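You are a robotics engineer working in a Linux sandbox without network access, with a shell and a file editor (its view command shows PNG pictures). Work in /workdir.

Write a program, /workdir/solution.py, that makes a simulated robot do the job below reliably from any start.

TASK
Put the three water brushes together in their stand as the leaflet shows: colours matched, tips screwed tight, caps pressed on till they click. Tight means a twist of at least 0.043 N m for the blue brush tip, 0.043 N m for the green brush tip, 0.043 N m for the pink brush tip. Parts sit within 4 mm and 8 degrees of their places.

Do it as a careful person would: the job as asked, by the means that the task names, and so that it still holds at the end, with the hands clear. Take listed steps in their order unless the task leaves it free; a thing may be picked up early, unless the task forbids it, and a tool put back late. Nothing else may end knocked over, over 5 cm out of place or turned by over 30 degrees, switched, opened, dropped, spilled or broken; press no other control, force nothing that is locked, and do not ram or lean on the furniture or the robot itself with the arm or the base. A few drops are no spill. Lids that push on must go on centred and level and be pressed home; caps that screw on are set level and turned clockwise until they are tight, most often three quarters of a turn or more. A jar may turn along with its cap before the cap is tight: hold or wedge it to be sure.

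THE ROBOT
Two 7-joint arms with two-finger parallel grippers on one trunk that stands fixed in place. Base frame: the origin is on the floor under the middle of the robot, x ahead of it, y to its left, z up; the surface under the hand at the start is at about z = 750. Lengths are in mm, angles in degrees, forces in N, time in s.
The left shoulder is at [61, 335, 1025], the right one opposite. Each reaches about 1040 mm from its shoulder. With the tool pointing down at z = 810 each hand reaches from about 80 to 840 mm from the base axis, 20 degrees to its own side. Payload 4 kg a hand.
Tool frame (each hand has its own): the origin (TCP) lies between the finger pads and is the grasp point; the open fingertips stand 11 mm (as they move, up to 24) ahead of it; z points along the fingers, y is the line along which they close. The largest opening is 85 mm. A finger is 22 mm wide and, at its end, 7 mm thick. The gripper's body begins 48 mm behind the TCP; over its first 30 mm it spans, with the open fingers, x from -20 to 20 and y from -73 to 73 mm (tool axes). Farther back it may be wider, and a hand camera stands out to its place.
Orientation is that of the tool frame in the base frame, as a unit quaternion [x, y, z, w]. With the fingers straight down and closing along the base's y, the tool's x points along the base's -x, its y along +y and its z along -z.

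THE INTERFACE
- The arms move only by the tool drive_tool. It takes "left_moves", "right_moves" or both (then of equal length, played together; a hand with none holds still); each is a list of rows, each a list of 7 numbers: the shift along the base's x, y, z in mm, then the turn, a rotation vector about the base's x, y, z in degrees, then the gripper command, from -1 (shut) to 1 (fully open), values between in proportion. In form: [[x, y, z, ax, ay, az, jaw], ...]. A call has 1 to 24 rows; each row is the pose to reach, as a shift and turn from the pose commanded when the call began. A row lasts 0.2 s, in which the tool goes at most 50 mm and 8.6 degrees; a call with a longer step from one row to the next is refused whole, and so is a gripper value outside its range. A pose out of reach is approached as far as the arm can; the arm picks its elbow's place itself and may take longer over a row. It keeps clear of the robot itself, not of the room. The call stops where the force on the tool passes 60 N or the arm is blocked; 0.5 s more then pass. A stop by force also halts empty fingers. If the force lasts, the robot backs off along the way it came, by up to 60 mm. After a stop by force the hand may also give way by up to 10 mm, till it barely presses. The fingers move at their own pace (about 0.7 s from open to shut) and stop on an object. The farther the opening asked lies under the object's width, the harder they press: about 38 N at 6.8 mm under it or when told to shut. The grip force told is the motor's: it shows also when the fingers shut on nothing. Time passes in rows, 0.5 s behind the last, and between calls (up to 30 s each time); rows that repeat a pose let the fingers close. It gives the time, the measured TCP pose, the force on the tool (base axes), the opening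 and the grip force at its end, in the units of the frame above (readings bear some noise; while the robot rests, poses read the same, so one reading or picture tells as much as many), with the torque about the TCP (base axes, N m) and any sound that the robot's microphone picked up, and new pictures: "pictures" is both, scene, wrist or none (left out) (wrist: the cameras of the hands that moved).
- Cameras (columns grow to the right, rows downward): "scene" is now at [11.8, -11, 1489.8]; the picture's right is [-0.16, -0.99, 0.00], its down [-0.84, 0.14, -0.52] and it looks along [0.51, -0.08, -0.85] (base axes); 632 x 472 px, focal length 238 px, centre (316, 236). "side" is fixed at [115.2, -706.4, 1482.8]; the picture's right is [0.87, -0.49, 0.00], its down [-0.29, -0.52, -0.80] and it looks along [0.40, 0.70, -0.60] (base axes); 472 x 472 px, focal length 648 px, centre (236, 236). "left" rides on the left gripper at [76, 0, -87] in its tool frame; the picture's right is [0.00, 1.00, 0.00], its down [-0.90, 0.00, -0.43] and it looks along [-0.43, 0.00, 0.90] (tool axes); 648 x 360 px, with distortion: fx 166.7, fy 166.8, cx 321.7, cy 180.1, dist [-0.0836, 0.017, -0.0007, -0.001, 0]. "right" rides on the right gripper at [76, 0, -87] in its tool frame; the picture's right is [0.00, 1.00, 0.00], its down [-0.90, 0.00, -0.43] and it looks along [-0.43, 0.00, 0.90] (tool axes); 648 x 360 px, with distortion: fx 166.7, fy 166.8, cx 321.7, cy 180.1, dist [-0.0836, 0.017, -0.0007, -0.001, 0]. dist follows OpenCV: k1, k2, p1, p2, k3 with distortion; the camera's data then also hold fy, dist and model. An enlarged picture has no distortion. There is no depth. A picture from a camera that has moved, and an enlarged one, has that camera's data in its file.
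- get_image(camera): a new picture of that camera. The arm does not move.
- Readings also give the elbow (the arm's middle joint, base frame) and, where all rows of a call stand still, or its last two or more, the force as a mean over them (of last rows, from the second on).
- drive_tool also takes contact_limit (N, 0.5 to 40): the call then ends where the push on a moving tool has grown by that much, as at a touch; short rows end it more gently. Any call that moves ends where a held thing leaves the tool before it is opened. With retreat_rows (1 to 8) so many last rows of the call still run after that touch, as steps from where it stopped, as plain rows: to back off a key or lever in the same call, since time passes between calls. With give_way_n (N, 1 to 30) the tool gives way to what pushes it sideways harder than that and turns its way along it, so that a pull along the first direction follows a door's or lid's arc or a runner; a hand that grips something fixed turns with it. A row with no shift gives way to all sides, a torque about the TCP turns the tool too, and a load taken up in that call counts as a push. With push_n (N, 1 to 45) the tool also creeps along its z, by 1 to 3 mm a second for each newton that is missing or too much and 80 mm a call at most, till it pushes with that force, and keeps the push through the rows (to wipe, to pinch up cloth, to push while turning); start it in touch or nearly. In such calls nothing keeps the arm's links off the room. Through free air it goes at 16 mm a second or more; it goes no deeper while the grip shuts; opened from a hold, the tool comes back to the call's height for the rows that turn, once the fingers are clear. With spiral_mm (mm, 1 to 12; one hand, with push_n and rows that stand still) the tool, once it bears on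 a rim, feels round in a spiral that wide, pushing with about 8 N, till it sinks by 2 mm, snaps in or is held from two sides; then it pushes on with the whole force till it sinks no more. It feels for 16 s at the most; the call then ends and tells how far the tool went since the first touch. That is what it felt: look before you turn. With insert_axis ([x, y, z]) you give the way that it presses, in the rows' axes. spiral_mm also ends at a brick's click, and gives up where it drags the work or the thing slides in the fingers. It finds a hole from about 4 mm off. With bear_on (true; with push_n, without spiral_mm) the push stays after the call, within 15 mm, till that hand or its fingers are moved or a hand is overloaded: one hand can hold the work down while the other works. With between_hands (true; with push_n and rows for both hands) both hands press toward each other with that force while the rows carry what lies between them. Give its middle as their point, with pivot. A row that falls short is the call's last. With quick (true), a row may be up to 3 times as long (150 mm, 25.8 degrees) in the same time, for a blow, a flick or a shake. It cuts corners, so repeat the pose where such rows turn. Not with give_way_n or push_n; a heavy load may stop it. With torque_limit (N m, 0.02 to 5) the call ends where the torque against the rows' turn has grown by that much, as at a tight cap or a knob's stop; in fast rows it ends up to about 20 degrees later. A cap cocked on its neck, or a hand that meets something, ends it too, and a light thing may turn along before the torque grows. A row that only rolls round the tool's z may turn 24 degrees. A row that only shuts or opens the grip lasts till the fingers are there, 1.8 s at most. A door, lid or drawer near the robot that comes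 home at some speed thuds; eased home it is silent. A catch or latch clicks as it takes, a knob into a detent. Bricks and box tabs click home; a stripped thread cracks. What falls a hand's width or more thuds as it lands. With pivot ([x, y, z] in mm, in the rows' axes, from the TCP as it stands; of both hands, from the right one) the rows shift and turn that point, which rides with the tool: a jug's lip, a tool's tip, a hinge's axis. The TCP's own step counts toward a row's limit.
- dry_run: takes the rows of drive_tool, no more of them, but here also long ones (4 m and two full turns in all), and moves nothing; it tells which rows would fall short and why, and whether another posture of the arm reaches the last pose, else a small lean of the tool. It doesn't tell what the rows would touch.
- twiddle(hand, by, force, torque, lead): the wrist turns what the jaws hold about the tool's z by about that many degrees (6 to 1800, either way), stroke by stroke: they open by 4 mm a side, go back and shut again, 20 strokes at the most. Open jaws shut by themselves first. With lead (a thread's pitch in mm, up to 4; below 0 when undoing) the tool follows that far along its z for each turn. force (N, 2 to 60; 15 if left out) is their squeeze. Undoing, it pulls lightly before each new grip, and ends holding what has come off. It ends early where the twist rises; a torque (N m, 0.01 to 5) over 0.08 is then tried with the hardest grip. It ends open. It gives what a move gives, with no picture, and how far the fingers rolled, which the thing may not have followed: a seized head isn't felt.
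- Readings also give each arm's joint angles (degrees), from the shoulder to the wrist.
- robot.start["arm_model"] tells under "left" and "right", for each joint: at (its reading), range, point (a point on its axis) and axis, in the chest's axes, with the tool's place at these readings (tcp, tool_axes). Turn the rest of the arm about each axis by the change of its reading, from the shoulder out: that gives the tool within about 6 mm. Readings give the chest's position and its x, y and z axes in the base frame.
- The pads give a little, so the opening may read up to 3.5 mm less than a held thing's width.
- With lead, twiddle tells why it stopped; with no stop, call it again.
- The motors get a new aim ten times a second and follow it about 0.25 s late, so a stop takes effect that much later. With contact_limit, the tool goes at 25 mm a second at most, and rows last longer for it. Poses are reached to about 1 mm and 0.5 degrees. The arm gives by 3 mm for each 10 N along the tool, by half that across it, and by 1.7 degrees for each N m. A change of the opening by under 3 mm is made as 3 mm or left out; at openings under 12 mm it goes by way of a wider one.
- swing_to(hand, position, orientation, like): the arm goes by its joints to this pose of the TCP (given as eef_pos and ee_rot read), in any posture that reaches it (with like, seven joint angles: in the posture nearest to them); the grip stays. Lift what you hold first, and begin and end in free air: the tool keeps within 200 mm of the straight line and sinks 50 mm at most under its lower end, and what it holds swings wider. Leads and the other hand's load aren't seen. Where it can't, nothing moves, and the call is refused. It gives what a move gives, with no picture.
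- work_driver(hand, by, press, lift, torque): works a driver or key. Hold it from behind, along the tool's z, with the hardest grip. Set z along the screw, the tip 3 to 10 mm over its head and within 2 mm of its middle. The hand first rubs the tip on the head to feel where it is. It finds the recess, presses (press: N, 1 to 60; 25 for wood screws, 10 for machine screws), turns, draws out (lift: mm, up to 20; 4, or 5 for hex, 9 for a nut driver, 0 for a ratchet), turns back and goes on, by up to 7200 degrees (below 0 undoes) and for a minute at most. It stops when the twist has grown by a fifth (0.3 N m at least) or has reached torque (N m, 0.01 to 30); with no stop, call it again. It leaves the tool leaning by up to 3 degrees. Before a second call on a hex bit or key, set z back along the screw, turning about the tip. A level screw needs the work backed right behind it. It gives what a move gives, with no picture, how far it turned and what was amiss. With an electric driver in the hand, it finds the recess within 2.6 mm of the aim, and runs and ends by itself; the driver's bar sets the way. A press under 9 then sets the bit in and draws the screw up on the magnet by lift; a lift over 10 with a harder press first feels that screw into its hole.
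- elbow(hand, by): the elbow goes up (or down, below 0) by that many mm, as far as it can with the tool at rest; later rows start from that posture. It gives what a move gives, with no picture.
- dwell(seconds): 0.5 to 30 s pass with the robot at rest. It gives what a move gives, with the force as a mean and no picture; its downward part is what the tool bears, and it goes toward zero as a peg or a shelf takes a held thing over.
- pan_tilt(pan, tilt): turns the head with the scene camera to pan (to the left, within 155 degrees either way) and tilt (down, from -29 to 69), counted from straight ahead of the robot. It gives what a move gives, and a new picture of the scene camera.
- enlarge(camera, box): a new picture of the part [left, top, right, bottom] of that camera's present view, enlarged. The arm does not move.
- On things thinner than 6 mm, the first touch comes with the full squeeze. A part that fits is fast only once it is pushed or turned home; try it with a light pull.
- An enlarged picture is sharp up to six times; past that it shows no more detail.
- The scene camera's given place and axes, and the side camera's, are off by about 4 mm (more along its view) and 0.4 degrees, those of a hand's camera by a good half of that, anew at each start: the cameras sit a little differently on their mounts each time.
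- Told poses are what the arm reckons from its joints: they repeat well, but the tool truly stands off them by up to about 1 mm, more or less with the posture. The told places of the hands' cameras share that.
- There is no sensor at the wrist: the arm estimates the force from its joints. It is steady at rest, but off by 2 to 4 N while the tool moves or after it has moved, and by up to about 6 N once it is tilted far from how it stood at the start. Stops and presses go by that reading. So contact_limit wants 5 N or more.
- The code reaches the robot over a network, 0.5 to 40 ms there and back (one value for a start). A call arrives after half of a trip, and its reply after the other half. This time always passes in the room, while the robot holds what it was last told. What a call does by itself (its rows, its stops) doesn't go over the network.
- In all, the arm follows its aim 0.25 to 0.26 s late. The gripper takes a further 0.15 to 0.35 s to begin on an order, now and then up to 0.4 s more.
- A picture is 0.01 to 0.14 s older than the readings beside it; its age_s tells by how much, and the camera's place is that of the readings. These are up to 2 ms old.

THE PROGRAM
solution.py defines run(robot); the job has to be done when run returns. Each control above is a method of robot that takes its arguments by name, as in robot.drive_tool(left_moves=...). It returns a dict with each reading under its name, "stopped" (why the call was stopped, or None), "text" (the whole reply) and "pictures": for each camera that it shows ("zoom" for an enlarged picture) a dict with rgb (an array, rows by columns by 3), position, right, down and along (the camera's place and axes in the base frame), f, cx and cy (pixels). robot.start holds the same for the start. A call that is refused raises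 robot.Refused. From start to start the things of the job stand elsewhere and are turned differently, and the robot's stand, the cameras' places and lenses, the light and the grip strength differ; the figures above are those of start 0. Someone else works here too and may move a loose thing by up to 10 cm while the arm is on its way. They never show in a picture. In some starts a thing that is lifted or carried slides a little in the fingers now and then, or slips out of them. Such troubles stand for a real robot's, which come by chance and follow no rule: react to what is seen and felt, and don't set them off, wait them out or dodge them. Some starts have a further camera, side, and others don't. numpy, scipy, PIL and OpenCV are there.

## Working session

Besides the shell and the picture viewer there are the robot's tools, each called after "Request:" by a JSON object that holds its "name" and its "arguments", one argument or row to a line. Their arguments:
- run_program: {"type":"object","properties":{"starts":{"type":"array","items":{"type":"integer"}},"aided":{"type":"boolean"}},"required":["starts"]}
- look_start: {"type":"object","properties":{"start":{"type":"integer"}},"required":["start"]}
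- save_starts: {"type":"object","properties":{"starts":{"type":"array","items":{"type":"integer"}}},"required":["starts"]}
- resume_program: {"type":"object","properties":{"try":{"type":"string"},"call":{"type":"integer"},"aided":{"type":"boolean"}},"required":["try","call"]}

Start 0 reads:
time_s: 0.0
left_eef_pos: [446.0, 112.5, 1110.2]
left_ee_rot: [0.0, 1.0, 0.0, 0.0]
left_force: [0.0, 0.0, 0.0]
left_torque: [0.0, 0.0, 0.0]
left_width: 85.2
left_grip_force: 0.1
left_joint angles: [14.0, 19.5, -23.0, 72.6, 7.5, 89.4, 144.0]
left_elbow: [195.0, 302.4, 1422.0]
right_eef_pos: [485.9, -396.4, 1039.9]
right_ee_rot: [0.0, 1.0, -0.001, 0.001]
right_force: [0.0, 0.0, 0.0]
right_torque: [0.0, 0.0, 0.0]
right_width: 85.2
right_grip_force: 0.0
right_joint angles: [28.6, 22.7, 55.1, 88.1, -18.8, 79.0, -152.0]
right_elbow: [210.0, -257.1, 1411.1]
chest position: [-0.1, 0.0, 1024.8]
chest axes: [[1.0, 0.0, 0.0], [0.0, 1.0, 0.0], [0.0, 0.0, 1.0]]
head pan, tilt: [-9.2, 58.7]
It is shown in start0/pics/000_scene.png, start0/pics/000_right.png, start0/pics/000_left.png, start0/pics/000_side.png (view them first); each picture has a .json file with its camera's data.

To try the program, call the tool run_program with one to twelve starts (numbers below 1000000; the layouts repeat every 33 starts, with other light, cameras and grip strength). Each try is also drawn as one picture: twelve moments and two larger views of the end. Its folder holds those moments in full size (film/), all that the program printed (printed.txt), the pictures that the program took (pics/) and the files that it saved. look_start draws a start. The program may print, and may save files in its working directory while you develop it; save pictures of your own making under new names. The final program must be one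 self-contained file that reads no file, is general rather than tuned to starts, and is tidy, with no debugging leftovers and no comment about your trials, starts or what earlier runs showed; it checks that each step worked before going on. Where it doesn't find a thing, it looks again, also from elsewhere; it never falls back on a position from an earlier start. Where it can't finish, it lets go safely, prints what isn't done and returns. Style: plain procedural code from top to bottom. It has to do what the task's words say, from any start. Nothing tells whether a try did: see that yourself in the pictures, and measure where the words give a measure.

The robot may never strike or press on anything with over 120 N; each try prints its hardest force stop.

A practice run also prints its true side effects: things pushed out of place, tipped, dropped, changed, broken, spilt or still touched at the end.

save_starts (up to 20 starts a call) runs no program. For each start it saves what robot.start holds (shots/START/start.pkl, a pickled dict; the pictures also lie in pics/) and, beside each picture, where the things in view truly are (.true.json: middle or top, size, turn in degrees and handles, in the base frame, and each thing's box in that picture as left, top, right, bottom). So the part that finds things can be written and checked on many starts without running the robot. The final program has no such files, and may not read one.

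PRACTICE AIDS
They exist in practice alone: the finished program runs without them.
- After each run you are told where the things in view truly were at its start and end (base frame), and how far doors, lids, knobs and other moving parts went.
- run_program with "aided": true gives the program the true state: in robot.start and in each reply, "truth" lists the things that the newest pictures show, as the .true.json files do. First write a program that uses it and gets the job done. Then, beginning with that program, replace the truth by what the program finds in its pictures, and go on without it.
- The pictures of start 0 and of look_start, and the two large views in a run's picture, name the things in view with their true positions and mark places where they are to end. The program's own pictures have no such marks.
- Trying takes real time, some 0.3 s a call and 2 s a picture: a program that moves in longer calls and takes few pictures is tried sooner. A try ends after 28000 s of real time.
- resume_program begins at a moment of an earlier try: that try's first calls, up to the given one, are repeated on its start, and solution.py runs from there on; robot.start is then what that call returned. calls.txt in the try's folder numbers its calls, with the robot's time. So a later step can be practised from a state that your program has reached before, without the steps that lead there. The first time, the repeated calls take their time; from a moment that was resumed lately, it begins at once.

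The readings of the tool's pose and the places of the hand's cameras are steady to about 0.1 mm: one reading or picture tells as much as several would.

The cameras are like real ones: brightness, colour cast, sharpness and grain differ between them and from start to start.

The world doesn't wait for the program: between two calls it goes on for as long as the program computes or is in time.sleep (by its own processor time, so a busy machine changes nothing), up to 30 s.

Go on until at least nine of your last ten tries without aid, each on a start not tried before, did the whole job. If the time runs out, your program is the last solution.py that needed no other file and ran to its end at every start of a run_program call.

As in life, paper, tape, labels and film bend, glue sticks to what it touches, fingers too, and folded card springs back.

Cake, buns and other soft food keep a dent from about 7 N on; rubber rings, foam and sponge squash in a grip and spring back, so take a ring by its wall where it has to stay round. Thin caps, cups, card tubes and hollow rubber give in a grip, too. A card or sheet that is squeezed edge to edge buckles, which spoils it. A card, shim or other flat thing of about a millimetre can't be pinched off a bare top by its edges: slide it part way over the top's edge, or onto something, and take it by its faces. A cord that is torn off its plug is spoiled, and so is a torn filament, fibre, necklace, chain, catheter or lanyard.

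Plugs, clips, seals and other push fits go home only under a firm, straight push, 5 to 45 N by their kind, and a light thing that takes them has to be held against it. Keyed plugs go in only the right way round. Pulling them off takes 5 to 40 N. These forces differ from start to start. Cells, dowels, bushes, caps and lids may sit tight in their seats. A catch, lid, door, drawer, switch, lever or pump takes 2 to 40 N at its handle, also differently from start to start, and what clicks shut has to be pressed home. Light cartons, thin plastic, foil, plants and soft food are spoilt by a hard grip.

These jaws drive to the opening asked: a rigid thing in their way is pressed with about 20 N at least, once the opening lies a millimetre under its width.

```bash
cd /workdir; ls -laR . | head -60; for f in start0/pics/*.json; do echo $f; cat $f; echo; done; nproc; free -g; python3 -V
```

```text
.:
total 16
drwxr-xr-x  4 agent agent 4096 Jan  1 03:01 .
drwxr-xr-x 22 root  root  4096 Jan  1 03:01 ..
drwxr-xr-x  2 agent agent 4096 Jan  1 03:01 pics
drwxr-xr-x  3 agent agent 4096 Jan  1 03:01 start0

./pics:
total 8
drwxr-xr-x 2 agent agent 4096 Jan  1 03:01 .
drwxr-xr-x 4 agent agent 4096 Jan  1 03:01 ..

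./start0:
total 12
drwxr-xr-x 3 agent agent 4096 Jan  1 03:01 .
drwxr-xr-x 4 agent agent 4096 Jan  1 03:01 ..
drwxr-xr-x 2 agent agent 4096 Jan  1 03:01 pics

./start0/pics:
total 1244
drwxr-xr-x 2 agent agent   4096 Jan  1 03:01 .
drwxr-xr-x 3 agent agent   4096 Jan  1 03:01 ..
-rw-r--r-- 1 agent agent    269 Jan  1  1970 000_left.json
-rw-r--r-- 1 agent agent 266343 Jan  1  1970 000_left.png
-rw-r--r-- 1 agent agent    274 Jan  1  1970 000_right.json
-rw-r--r-- 1 agent agent 313780 Jan  1  1970 000_right.png
-rw-r--r-- 1 agent agent    195 Jan  1  1970 000_scene.json
-rw-r--r-- 1 agent agent 353750 Jan  1  1970 000_scene.png
-rw-r--r-- 1 agent agent    195 Jan  1  1970 000_side.json
-rw-r--r-- 1 agent agent 303628 Jan  1  1970 000_side.png
start0/pics/000_left.json
{"position": [370.4, 111.7, 1197.8], "right": [-0.0007, 1.0, 0.0005], "down": [0.903, 0.0003, 0.4296], "along": [0.4296, 0.0007, -0.903], "f": 166.7, "cx": 321.7, "cy": 180.1, "fy": 166.8, "dist": [-0.0836, 0.017, -0.0007, -0.001, 0], "model": "radial", "age_s": 0.045}
start0/pics/000_right.json
{"position": [410.6, -396.1, 1127.2], "right": [-0.0007, 1.0, -0.0004], "down": [0.9025, 0.0008, 0.4306], "along": [0.4306, -0.0001, -0.9025], "f": 166.7, "cx": 321.7, "cy": 180.1, "fy": 166.8, "dist": [-0.0836, 0.017, -0.0007, -0.001, 0], "model": "radial", "age_s": 0.031}
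start0/pics/000_scene.json
{"position": [11.8, -11.0, 1489.8], "right": [-0.1605, -0.987, 0.0], "down": [-0.8438, 0.1372, -0.5188], "along": [0.5121, -0.0833, -0.8549], "f": 238.5, "cx": 316.0, "cy": 236.0, "age_s": 0.021}
start0/pics/000_side.json
{"position": [115.2, -706.4, 1482.8], "right": [0.8697, -0.4936, 0.0], "down": [-0.294, -0.518, -0.8032], "along": [0.3965, 0.6985, -0.5957], "f": 648.4, "cx": 236.0, "cy": 236.0, "age_s": 0.086}
2
               total        used        free      shared  buff/cache   available
Mem:               3           0           3           0           0           3
Swap:              0           0           0
Python 3.13.15
```

View /workdir/start0/pics/000_scene.png

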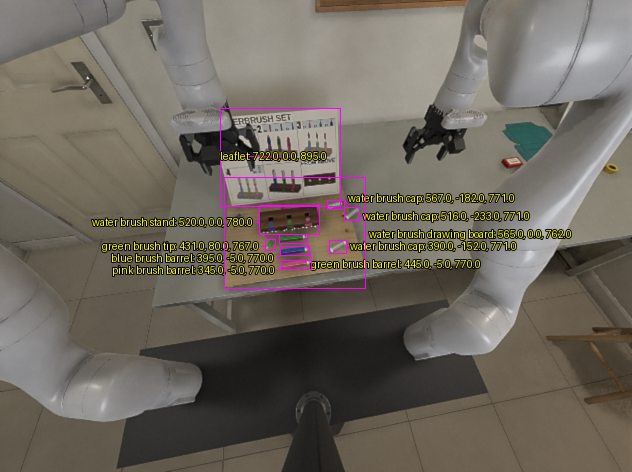

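View /workdir/start0/pics/000_right.png

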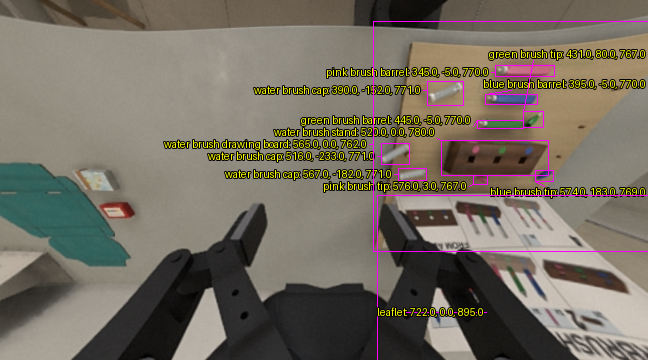

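View /workdir/start0/pics/000_left.png

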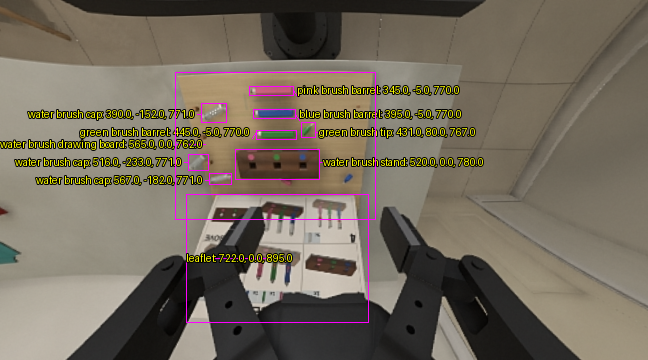

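View /workdir/start0/pics/000_side.png

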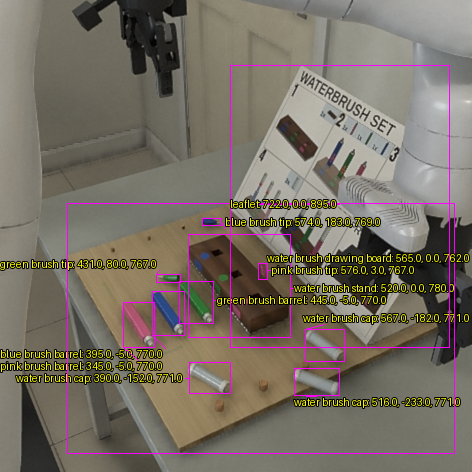

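Request:
{"name": "save_starts", "arguments": {
  "starts": [0,1,2,3,4,5,6,7,8,9,10,11,12,13,14,15,16,17,18,19]
}}

```text
shots/0: start.pkl, pics/000_scene.true.json, pics/000_right.true.json, pics/000_left.true.json, pics/000_side.true.json
shots/1: start.pkl, pics/000_scene.true.json, pics/000_right.true.json, pics/000_left.true.json, pics/000_side.true.json
shots/2: start.pkl, pics/000_scene.true.json, pics/000_right.true.json, pics/000_left.true.json, pics/000_side.true.json
shots/3: start.pkl, pics/000_scene.true.json, pics/000_right.true.json, pics/000_left.true.json, pics/000_side.true.json
shots/4: start.pkl, pics/000_scene.true.json, pics/000_right.true.json, pics/000_left.true.json, pics/000_side.true.json
shots/5: start.pkl, pics/000_scene.true.json, pics/000_right.true.json, pics/000_left.true.json, pics/000_side.true.json
shots/6: start.pkl, pics/000_scene.true.json, pics/000_right.true.json, pics/000_left.true.json, pics/000_side.true.json
shots/7: start.pkl, pics/000_scene.true.json, pics/000_right.true.json, pics/000_left.true.json, pics/000_side.true.json
shots/8: start.pkl, pics/000_scene.true.json, pics/000_right.true.json, pics/000_left.true.json, pics/000_side.true.json
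shots/9: start.pkl, pics/000_scene.true.json, pics/000_right.true.json, pics/000_left.true.json, pics/000_side.true.json
shots/10: start.pkl, pics/000_scene.true.json, pics/000_right.true.json, pics/000_left.true.json, pics/000_side.true.json
shots/11: start.pkl, pics/000_scene.true.json, pics/000_right.true.json, pics/000_left.true.json, pics/000_side.true.json
shots/12: start.pkl, pics/000_scene.true.json, pics/000_right.true.json, pics/000_left.true.json, pics/000_side.true.json
shots/13: start.pkl, pics/000_scene.true.json, pics/000_right.true.json, pics/000_left.true.json, pics/000_side.true.json
shots/14: start.pkl, pics/000_scene.true.json, pics/000_right.true.json, pics/000_left.true.json, pics/000_side.true.json
shots/15: start.pkl, pics/000_scene.true.json, pics/000_right.true.json, pics/000_left.true.json, pics/000_side.true.json
shots/16: start.pkl, pics/000_scene.true.json, pics/000_right.true.json, pics/000_left.true.json, pics/000_side.true.json
shots/17: start.pkl, pics/000_scene.true.json, pics/000_right.true.json, pics/000_left.true.json, pics/000_side.true.json
shots/18: start.pkl, pics/000_scene.true.json, pics/000_right.true.json, pics/000_left.true.json, pics/000_side.true.json
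shots/19: start.pkl, pics/000_scene.true.json, pics/000_right.true.json, pics/000_left.true.json, pics/000_side.true.json
```

```bash
cd /workdir; cat > solution.py <<'EOF'
import numpy as np
def run(robot):
    s = robot.start
    print({k:(v if k!='pictures' else list(v)) for k,v in s.items()})
    r = robot.enlarge(camera='scene', box=[215,100,350,215])
    print(r['text'])
    r = robot.enlarge(camera='scene', box=[215,180,375,295])
    r = robot.drive_tool(left_moves=[[-10*i,25*i,0,0,0,0,1] for i in range(1,9)])
    print(r)
    r = robot.pan_tilt(pan=0, tilt=42)
    r = robot.enlarge(camera='scene', box=[250,190,380,290])
    r = robot.enlarge(camera='scene', box=[260,195,320,245])
    r = robot.enlarge(camera='scene', box=[310,195,370,245])
    r = robot.enlarge(camera='scene', box=[260,235,320,285])
    r = robot.enlarge(camera='scene', box=[310,235,370,285])
EOF
```

```text
(no output)
```

Request:
{"name": "run_program", "arguments": {
  "starts": [0],
  "aided": true
}}

```text
start 0: the program ran to its end; ended at 5 s after 9 calls; force stops 0; side effects: none; picture: runs/002_start0/film.png
truly, at the start (base frame, mm): water brush stand middle [520.0, 0.0, 780.0], turned -90.0 degrees; blue brush barrel middle [395.0, -5.0, 770.0], turned 89.0 degrees; green brush barrel middle [445.0, -5.0, 770.0], turned 89.0 degrees; pink brush barrel middle [345.0, -5.0, 770.0], turned 89.0 degrees; blue brush tip middle [574.0, 183.0, 769.0], turned 48.0 degrees; water brush cap middle [516.0, -233.0, 771.0], turned -147.0 degrees; green brush tip middle [431.0, 80.0, 767.0], turned -176.0 degrees; water brush cap middle [567.0, -182.0, 771.0], turned 13.0 degrees; pink brush tip middle [576.0, 3.0, 767.0], turned -56.0 degrees; water brush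 cap middle [390.0, -152.0, 771.0], turned 24.0 degrees; water brush drawing board middle [565.0, 0.0, 762.0], turned -90.0 degrees; leaflet middle [722.0, 0.0, 895.0], turned -90.0 degrees
truly, at the end (base frame, mm): water brush stand middle [520.0, 0.0, 780.0], turned -90.0 degrees; blue brush barrel middle [395.0, -5.0, 770.0], turned 89.0 degrees; green brush barrel middle [445.0, -5.0, 770.0], turned 89.0 degrees; pink brush barrel middle [345.0, -5.0, 770.0], turned 89.0 degrees; blue brush tip middle [574.0, 183.0, 769.0], turned 48.0 degrees; water brush cap middle [516.0, -233.0, 771.0], turned -147.0 degrees; green brush tip middle [431.0, 80.0, 767.0], turned -176.0 degrees; water brush cap middle [567.0, -182.0, 771.0], turned 13.0 degrees; pink brush tip middle [576.0, 3.0, 767.0], turned -56.0 degrees; water brush cap middle [390.0, -152.0, 771.0], turned 24.0 degrees
oints allow a turn about the tool's z of: [60.0, -350.0]\nchest position: [-0.1, 0.0, 1024.8]\nchest axes: [[1.0, 0.0, 0.0], [0.0, 1.0, 0.0], [0.0, 0.0, 1.0]]\nhead pan, tilt: [-9.2, 58.7]", 'time_s': 4.2, 'left_eef_pos': [364.9, 312.6, 1110.2], 'left_ee_rot': [0.0, 1.0, -0.002, 0.001], 'left_force': [0.3, -1.8, -0.5], 'left_torque': [0.39, 0.18, 0.0], 'left_width': 85.2, 'left_grip_force': 0.1, 'left_joint angles': [-65.6, 30.4, -107.1, 94.3, 29.0, 94.6, 138.6], 'left_elbow': [134.0, 525.0, 1391.1], 'right_eef_pos': [485.9, -396.6, 1039.9], 'right_ee_rot': [0.0, 1.0, 0.0, 0.0], 'right_force': [-0.1, 0.1, 0.2], 'right_torque': [0.07, 0.03, 0.0], 'right_width': 85.2, 'right_grip_force': 0.1, 'right_joint angles': [28.6, 22.7, 55.1, 88.0, -18.8, 79.1, -152.0], 'right_elbow': [210.9, -257.0, 1410.8], "left joints allow a turn about the tool's z of": [60.0, -350.0], 'chest position': [-0.1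, 0.0, 1024.8], 'chest axes': [[1.0, 0.0, 0.0], [0.0, 1.0, 0.0], [0.0, 0.0, 1.0]], 'head pan, tilt': [-9.2, 58.7], 'truth': [{'name': 'water brush stand', 'centre': [520.0, 0.0, 780.0], 'size': [210.0, 72.0, 36.0], 'yaw': -90.0, 'tilt': 0, 'foot_top_z': [762.0, 798.0]}, {'name': 'blue brush barrel', 'centre': [395.0, -5.0, 770.0], 'size': [16.0, 16.0, 99.0], 'yaw': 89.0, 'tilt': 90, 'foot_top_z': [762.0, 778.0]}, {'name': 'green brush barrel', 'centre': [445.0, -5.0, 770.0], 'size': [16.0, 16.0, 99.0], 'yaw': 89.0, 'tilt': 90, 'foot_top_z': [762.0, 778.0]}, {'name': 'pink brush barrel', 'centre': [345.0, -5.0, 770.0], 'size': [16.0, 16.0, 99.0], 'yaw': 89.0, 'tilt': 90, 'foot_top_z': [762.0, 778.0]}, {'name': 'blue brush tip', 'centre': [574.0, 183.0, 769.0], 'size': [13.0, 13.0, 39.0], 'yaw': 48.0, 'tilt': 91, 'foot_top_z': [760.0, 777.0]}, {'name': 'water brush cap', 'centre': [516.0, -233.0, 771.0], 'size': [19.0, 18.0, 61.0], 'yaw': -147.0, 'tilt': 90, 'foot_top_z': [762.0, 781.0]}, {'name': 'green brush tip', 'centre': [431.0, 80.0, 767.0], 'size': [13.0, 13.0, 43.0], 'yaw': -176.0, 'tilt': 102, 'foot_top_z': [755.0, 780.0]}, {'name': 'water brush cap', 'centre': [567.0, -182.0, 771.0], 'size': [19.0, 18.0, 61.0], 'yaw': 13.0, 'tilt': 90, 'foot_top_z': [762.0, 780.0]}, {'name': 'pink brush tip', 'centre': [576.0, 3.0, 767.0], 'size': [13.0, 13.0, 46.0], 'yaw': -56.0, 'tilt': 101, 'foot_top_z': [755.0, 780.0]}, {'name': 'water brush cap', 'centre': [390.0, -152.0, 771.0], 'size': [19.0, 18.0, 61.0], 'yaw': 24.0, 'tilt': 90, 'foot_top_z': [762.0, 780.0]}], 'pictures': {}}
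```

```bash
cd /workdir; ls -R runs | head -60; cat runs/002_start0/printed.txt | cut -c1-6000; cat runs/002_start0/calls.txt; cat shots/0/pics/000_left.true.json
```

```text
runs:
002_start0

runs/002_start0:
calls.txt
film
film.png
pics
printed.txt
solution.py

runs/002_start0/film:
00_0s.png
01_0s.png
02_0s.png
03_5s.png
04_5s.png
05_5s.png
06_5s.png
07_5s.png
08_5s.png
09_5s.png
10_5s.png
11_5s.png

runs/002_start0/pics:
000_left.json
000_left.png
000_right.json
000_right.png
000_scene.json
000_scene.png
000_side.json
000_side.png
001_zoom.json
001_zoom.png
002_zoom.json
002_zoom.png
004_scene.json
004_scene.png
005_zoom.json
005_zoom.png
006_zoom.json
006_zoom.png
007_zoom.json
007_zoom.png
008_zoom.json
008_zoom.png
009_zoom.json
009_zoom.png
{'stopped': None, 'text': 'time_s: 0.0\nleft_eef_pos: [446.0, 112.5, 1110.2]\nleft_ee_rot: [0.0, 1.0, 0.0, 0.0]\nleft_force: [0.0, 0.0, 0.0]\nleft_torque: [0.0, 0.0, 0.0]\nleft_width: 85.2\nleft_grip_force: 0.1\nleft_joint angles: [14.0, 19.5, -23.0, 72.6, 7.5, 89.4, 144.0]\nleft_elbow: [195.0, 302.4, 1422.0]\nright_eef_pos: [485.9, -396.4, 1039.9]\nright_ee_rot: [0.0, 1.0, -0.001, 0.001]\nright_force: [0.0, 0.0, 0.0]\nright_torque: [0.0, 0.0, 0.0]\nright_width: 85.2\nright_grip_force: 0.0\nright_joint angles: [28.6, 22.7, 55.1, 88.1, -18.8, 79.0, -152.0]\nright_elbow: [210.0, -257.1, 1411.1]\nchest position: [-0.1, 0.0, 1024.8]\nchest axes: [[1.0, 0.0, 0.0], [0.0, 1.0, 0.0], [0.0, 0.0, 1.0]]\nhead pan, tilt: [-9.2, 58.7]', 'time_s': 0.0, 'left_eef_pos': [446.0, 112.5, 1110.2], 'left_ee_rot': [0.0, 1.0, 0.0, 0.0], 'left_force': [0.0, 0.0, 0.0], 'left_torque': [0.0, 0.0, 0.0], 'left_width': 85.2, 'left_grip_force': 0.1, 'left_joint angles': [14.0, 19.5, -23.0, 72.6, 7.5, 89.4, 144.0], 'left_elbow': [195.0, 302.4, 1422.0], 'right_eef_pos':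 [485.9, -396.4, 1039.9], 'right_ee_rot': [0.0, 1.0, -0.001, 0.001], 'right_force': [0.0, 0.0, 0.0], 'right_torque': [0.0, 0.0, 0.0], 'right_width': 85.2, 'right_grip_force': 0.0, 'right_joint angles': [28.6, 22.7, 55.1, 88.1, -18.8, 79.0, -152.0], 'right_elbow': [210.0, -257.1, 1411.1], 'chest position': [-0.1, 0.0, 1024.8], 'chest axes': [[1.0, 0.0, 0.0], [0.0, 1.0, 0.0], [0.0, 0.0, 1.0]], 'head pan, tilt': [-9.2, 58.7], 'truth': [{'name': 'water brush stand', 'centre': [520.0, 0.0, 780.0], 'size': [210.0, 72.0, 36.0], 'yaw': -90.0, 'tilt': 0, 'foot_top_z': [762.0, 798.0]}, {'name': 'blue brush barrel', 'centre': [395.0, -5.0, 770.0], 'size': [16.0, 16.0, 99.0], 'yaw': 89.0, 'tilt': 90, 'foot_top_z': [762.0, 778.0]}, {'name': 'green brush barrel', 'centre': [445.0, -5.0, 770.0], 'size': [16.0, 16.0, 99.0], 'yaw': 89.0, 'tilt': 90, 'foot_top_z': [762.0, 778.0]}, {'name': 'pink brush barrel', 'centre': [345.0, -5.0, 770.0], 'size': [16.0, 16.0, 99.0], 'yaw': 89.0, 'tilt': 90, 'foot_top_z': [762.0, 778.0]}, {'name': 'blue brush tip', 'centre': [574.0, 183.0, 769.0], 'size': [13.0, 13.0, 39.0], 'yaw': 48.0, 'tilt': 91, 'foot_top_z': [760.0, 777.0]}, {'name': 'water brush cap', 'centre': [516.0, -233.0, 771.0], 'size': [19.0, 18.0, 61.0], 'yaw': -147.0, 'tilt': 90, 'foot_top_z': [762.0, 781.0]}, {'name': 'green brush tip', 'centre': [431.0, 80.0, 767.0], 'size': [13.0, 13.0, 43.0], 'yaw': -176.0, 'tilt': 102, 'foot_top_z': [755.0, 780.0]}, {'name': 'water brush cap', 'centre': [567.0, -182.0, 771.0], 'size': [19.0, 18.0, 61.0], 'yaw': 13.0, 'tilt': 90, 'foot_top_z': [762.0, 780.0]}, {'name': 'pink brush tip', 'centre': [576.0, 3.0, 767.0], 'size': [13.0, 13.0, 46.0], 'yaw': -56.0, 'tilt': 101, 'foot_top_z': [755.0, 780.0]}, {'name': 'water brush cap', 'centre': [390.0, -152.0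, 771.0], 'size': [19.0, 18.0, 61.0], 'yaw': 24.0, 'tilt': 90, 'foot_top_z': [762.0, 780.0]}, {'name': 'water brush drawing board', 'centre': [565.0, 0.0, 762.0], 'size': [460.0, 520.0, 24.0], 'yaw': -90.0, 'tilt': 0, 'foot_top_z': [750.0, 774.0]}, {'name': 'leaflet', 'centre': [722.0, 0.0, 895.0], 'size': [420.0, 193.0, 265.0], 'yaw': -90.0, 'tilt': 0, 'foot_top_z': [762.0, 1028.0]}], 'pictures': ['scene', 'right', 'left', 'side'], 'arm_model': {'left': {'at': [14.05, 19.48, -23.01, 72.58, 7.5, 89.4, 144.04], 'range': [[-175.0, 175.0], [-126.0, 126.0], [-175.0, 175.0], [2.0, 145.0], [-175.0, 175.0], [-117.0, 117.0], [-175.0, 175.0]], 'point': [[60.0, 330.0, -128.4], [61.3, 335.2, 0.0], [130.9, 324.4, 198.3], [195.3, 302.2, 397.5], [360.3, 174.7, 396.1], [446.0, 112.4, 395.0], [445.8, 112.3, 227.5]], 'axis': [[0.0, 0.0, -1.0], [0.2427, 0.9701, 0.0], [0.3235, -0.081, 0.9427], [0.5809, 0.8035, -0.1304], [0.8095, -0.587, -0.0107], [0.587, 0.8096, 0.0001], [-0.0001, 0.0002, -1.0]], 'slides': [False, False, False, False, False, False, False], 'tcp': [445.8, 112.4, 85.5], 'tool_axes': [[-1.0, -0.0003, 0.0001], [-0.0003, 1.0, 0.0002], [-0.0001, 0.0002, -1.0]]}, 'right': {'at': [28.63, 22.67, 55.1, 88.07, -18.76, 79.02, -152.03], 'range': [[-175.0, 175.0], [-126.0, 126.0], [-175.0, 175.0], [2.0, 145.0], [-175.0, 175.0], [-117.0, 117.0], [-175.0, 175.0]], 'point': [[60.0, -330.0, -128.4], [62.6, -334.7, 0.0], [136.8, -301.5, 194.1], [210.4, -257.1, 386.2], [393.7, -347.6, 344.8], [485.6, -396.2, 324.7], [485.9, -396.2, 157.3]], 'axis': [[0.0, 0.0, 1.0], [-0.4791, 0.8778, 0.0], [-0.3383, -0.1846, -0.9228], [0.3902, 0.8648, -0.3161], [-0.8673, 0.4605, 0.1893], [0.4689, 0.8833, -0.0003], [-0.0009, 0.0009, 1.0]], 'slides': [False, False, False, False, False, False, False], 'tcp': [486.0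, -396.3, 15.2], 'tool_axes': [[-1.0, -0.0001, -0.0009], [-0.0001, 1.0, -0.0009], [0.0009, -0.0009, -1.0]]}}}
4.10 times; it has an f, cx and cy of its own
{'stopped': None, 'text': "time_s: 4.2\nleft_eef_pos: [364.9, 312.6, 1110.2]\nleft_ee_rot: [0.0, 1.0, -0.002, 0.001]\nleft_force: [0.3, -1.8, -0.5]\nleft_torque: [0.39, 0.18, 0.0]\nleft_width: 85.2\nleft_grip_force: 0.1\nleft_joint angles: [-65.6, 30.4, -107.1, 94.3, 29.0, 94.6, 138.6]\nleft_elbow: [134.0, 525.0, 1391.1]\nright_eef_pos: [485.9, -396.6, 1039.9]\nright_ee_rot: [0.0, 1.0, 0.0, 0.0]\nright_force: [-0.1, 0.1, 0.2]\nright_torque: [0.07, 0.03, 0.0]\nright_width: 85.2\nright_grip_force: 0.1\nright_joint angles: [28.6, 22.7, 55.1, 88.0, -18.8, 79.1, -152.0]\nright_elbow: [210.9, -257.0, 1410.8]\nleft joints allow a turn about the tool's z of: [60.0, -350.0]\nchest position: [-0.1, 0.0, 1024.8]\nchest axes: [[1.0, 0.0, 0.0], [0.0, 1.0, 0.0], [0.0, 0.0, 1.0]]\nhead pan, tilt: [-9.2, 58.7]", 'time_s': 4.2, 'left_eef_pos': [364.9, 312.6, 1110.2], 'left_ee_rot': [0.0, 1.0, -0.002, 0.001], 'left_force': [0.3, -1.8, -0.5], 'left_torque': [0.39, 0.18, 0.0], 'left_width': 85.2, 'left_grip_force': 0.1, 'left_joint angles': [-65.6, 30.4, -107.1, 94.3, 29.0, 94.6, 138.6], 'left_elbow': [134.0, 525.0, 1391.1], 'right_eef_pos': [485.9, -396.6, 1039.9], 'right_ee_rot': [0.0, 1.0, 0.0, 0.0], 'right_force': [-0.1, 0.1, 0.2], 'right_torque': [0.07, 0.03, 0.0], 'right_width': 85.2, 'right_grip_force': 0.1, 'right_joint angles': [28.6, 22.7, 55.1, 88.0, -18.8, 79.1, -152.0], 'right_elbow': [210.9, -257.0, 1410.8], "left joints allow a turn about the tool's z of": [60.0, -350.0], 'chest position': [-0.1, 0.0, 1024.8], 'chest axes': [[1.0, 0.0, 0.0], [0.0, 1.0, 0.0], [0.0, 0.0, 1.0]], 'head pan, tilt': [-9.2, 58.7], 'truth': [{'name':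 'water brush stand', 'centre': [520.0, 0.0, 780.0], 'size': [210.0, 72.0, 36.0], 'yaw': -90.0, 'tilt': 0, 'foot_top_z': [762.0, 798.0]}, {'name': 'blue brush barrel', 'centre': [395.0, -5.0, 770.0], 'size': [16.0, 16.0, 99.0], 'yaw': 89.0, 'tilt': 90, 'foot_top_z': [762.0, 778.0]}, {'name': 'green brush barrel', 'centre': [445.0, -5.0, 770.0], 'size': [16.0, 16.0, 99.0], 'yaw': 89.0, 'tilt': 90, 'foot_top_z': [762.0, 778.0]}, {'name': 'pink brush barrel', 'centre': [345.0, -5.0, 770.0], 'size': [16.0, 16.0, 99.0], 'yaw': 89.0, 'tilt': 90, 'foot_top_z': [762.0, 778.0]}, {'name': 'blue brush tip', 'centre': [574.0, 183.0, 769.0], 'size': [13.0, 13.0, 39.0], 'yaw': 48.0, 'tilt': 91, 'foot_top_z': [760.0, 777.0]}, {'name': 'water brush cap', 'centre': [516.0, -233.0, 771.0], 'size': [19.0, 18.0, 61.0], 'yaw': -147.0, 'tilt': 90, 'foot_top_z': [762.0, 781.0]}, {'name': 'green brush tip', 'centre': [431.0, 80.0, 767.0], 'size': [13.0, 13.0, 43.0], 'yaw': -176.0, 'tilt': 102, 'foot_top_z': [755.0, 780.0]}, {'name': 'water brush cap', 'centre': [567.0, -182.0, 771.0], 'size': [19.0, 18.0, 61.0], 'yaw': 13.0, 'tilt': 90, 'foot_top_z': [762.0, 780.0]}, {'name': 'pink brush tip', 'centre': [576.0, 3.0, 767.0], 'size': [13.0, 13.0, 46.0], 'yaw': -56.0, 'tilt': 101, 'foot_top_z': [755.0, 780.0]}, {'name': 'water brush cap', 'centre': [390.0, -152.0, 771.0], 'size': [19.0, 18.0, 61.0], 'yaw': 24.0, 'tilt': 90, 'foot_top_z': [762.0, 780.0]}], 'pictures': {}}
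1 0.0 s enlarge
2 0.1 s enlarge
3 4.2 s drive_tool
4 5.3 s pan_tilt
5 5.3 s enlarge
6 5.4 s enlarge
7 5.4 s enlarge
8 5.4 s enlarge
9 5.4 s enlarge
{"time_s": 0.0, "things": [{"name": "water brush stand", "centre": [520.0, 0.0, 780.0], "size": [210.0, 72.0, 36.0], "yaw": -90.0, "tilt": 0, "foot_top_z": [762.0, 798.0], "box": [235, 149, 319, 179]}, {"name": "blue brush barrel", "centre": [395.0, -5.0, 770.0], "size": [16.0, 16.0, 99.0], "yaw": 89.0, "tilt": 90, "foot_top_z": [762.0, 778.0], "box": [253, 109, 295, 118]}, {"name": "green brush barrel", "centre": [445.0, -5.0, 770.0], "size": [16.0, 16.0, 99.0], "yaw": 89.0, "tilt": 90, "foot_top_z": [762.0, 778.0], "box": [256, 130, 296, 139]}, {"name": "pink brush barrel", "centre": [345.0, -5.0, 770.0], "size": [16.0, 16.0, 99.0], "yaw": 89.0, "tilt": 90, "foot_top_z": [762.0, 778.0], "box": [249, 86, 293, 95]}, {"name": "blue brush tip", "centre": [574.0, 183.0, 769.0], "size": [13.0, 13.0, 39.0], "yaw": 48.0, "tilt": 91, "foot_top_z": [760.0, 777.0]}, {"name": "water brush cap", "centre": [516.0, -233.0, 771.0], "size": [19.0, 18.0, 61.0], "yaw": -147.0, "tilt": 90, "foot_top_z": [762.0, 781.0], "box": [188, 154, 208, 170]}, {"name": "green brush tip", "centre": [431.0, 80.0, 767.0], "size": [13.0, 13.0, 43.0], "yaw": -176.0, "tilt": 102, "foot_top_z": [755.0, 780.0], "box": [301, 122, 315, 137]}, {"name": "water brush cap", "centre": [567.0, -182.0, 771.0], "size": [19.0, 18.0, 61.0], "yaw": 13.0, "tilt": 90, "foot_top_z": [762.0, 780.0], "box": [209, 173, 231, 184]}, {"name": "pink brush tip", "centre": [576.0, 3.0, 767.0], "size": [13.0, 13.0, 46.0], "yaw": -56.0, "tilt": 101, "foot_top_z": [755.0, 780.0]}, {"name": "water brush cap", "centre": [390.0, -152.0, 771.0], "size": [19.0, 18.0, 61.0], "yaw": 24.0, "tilt":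 90, "foot_top_z": [762.0, 780.0], "box": [201, 103, 226, 122]}, {"name": "water brush drawing board", "centre": [565.0, 0.0, 762.0], "size": [460.0, 520.0, 24.0], "yaw": -90.0, "tilt": 0, "foot_top_z": [750.0, 774.0], "box": [175, 72, 375, 219]}, {"name": "leaflet", "centre": [722.0, 0.0, 895.0], "size": [420.0, 193.0, 265.0], "yaw": -90.0, "tilt": 0, "foot_top_z": [762.0, 1028.0], "box": [186, 194, 368, 322]}]}
```

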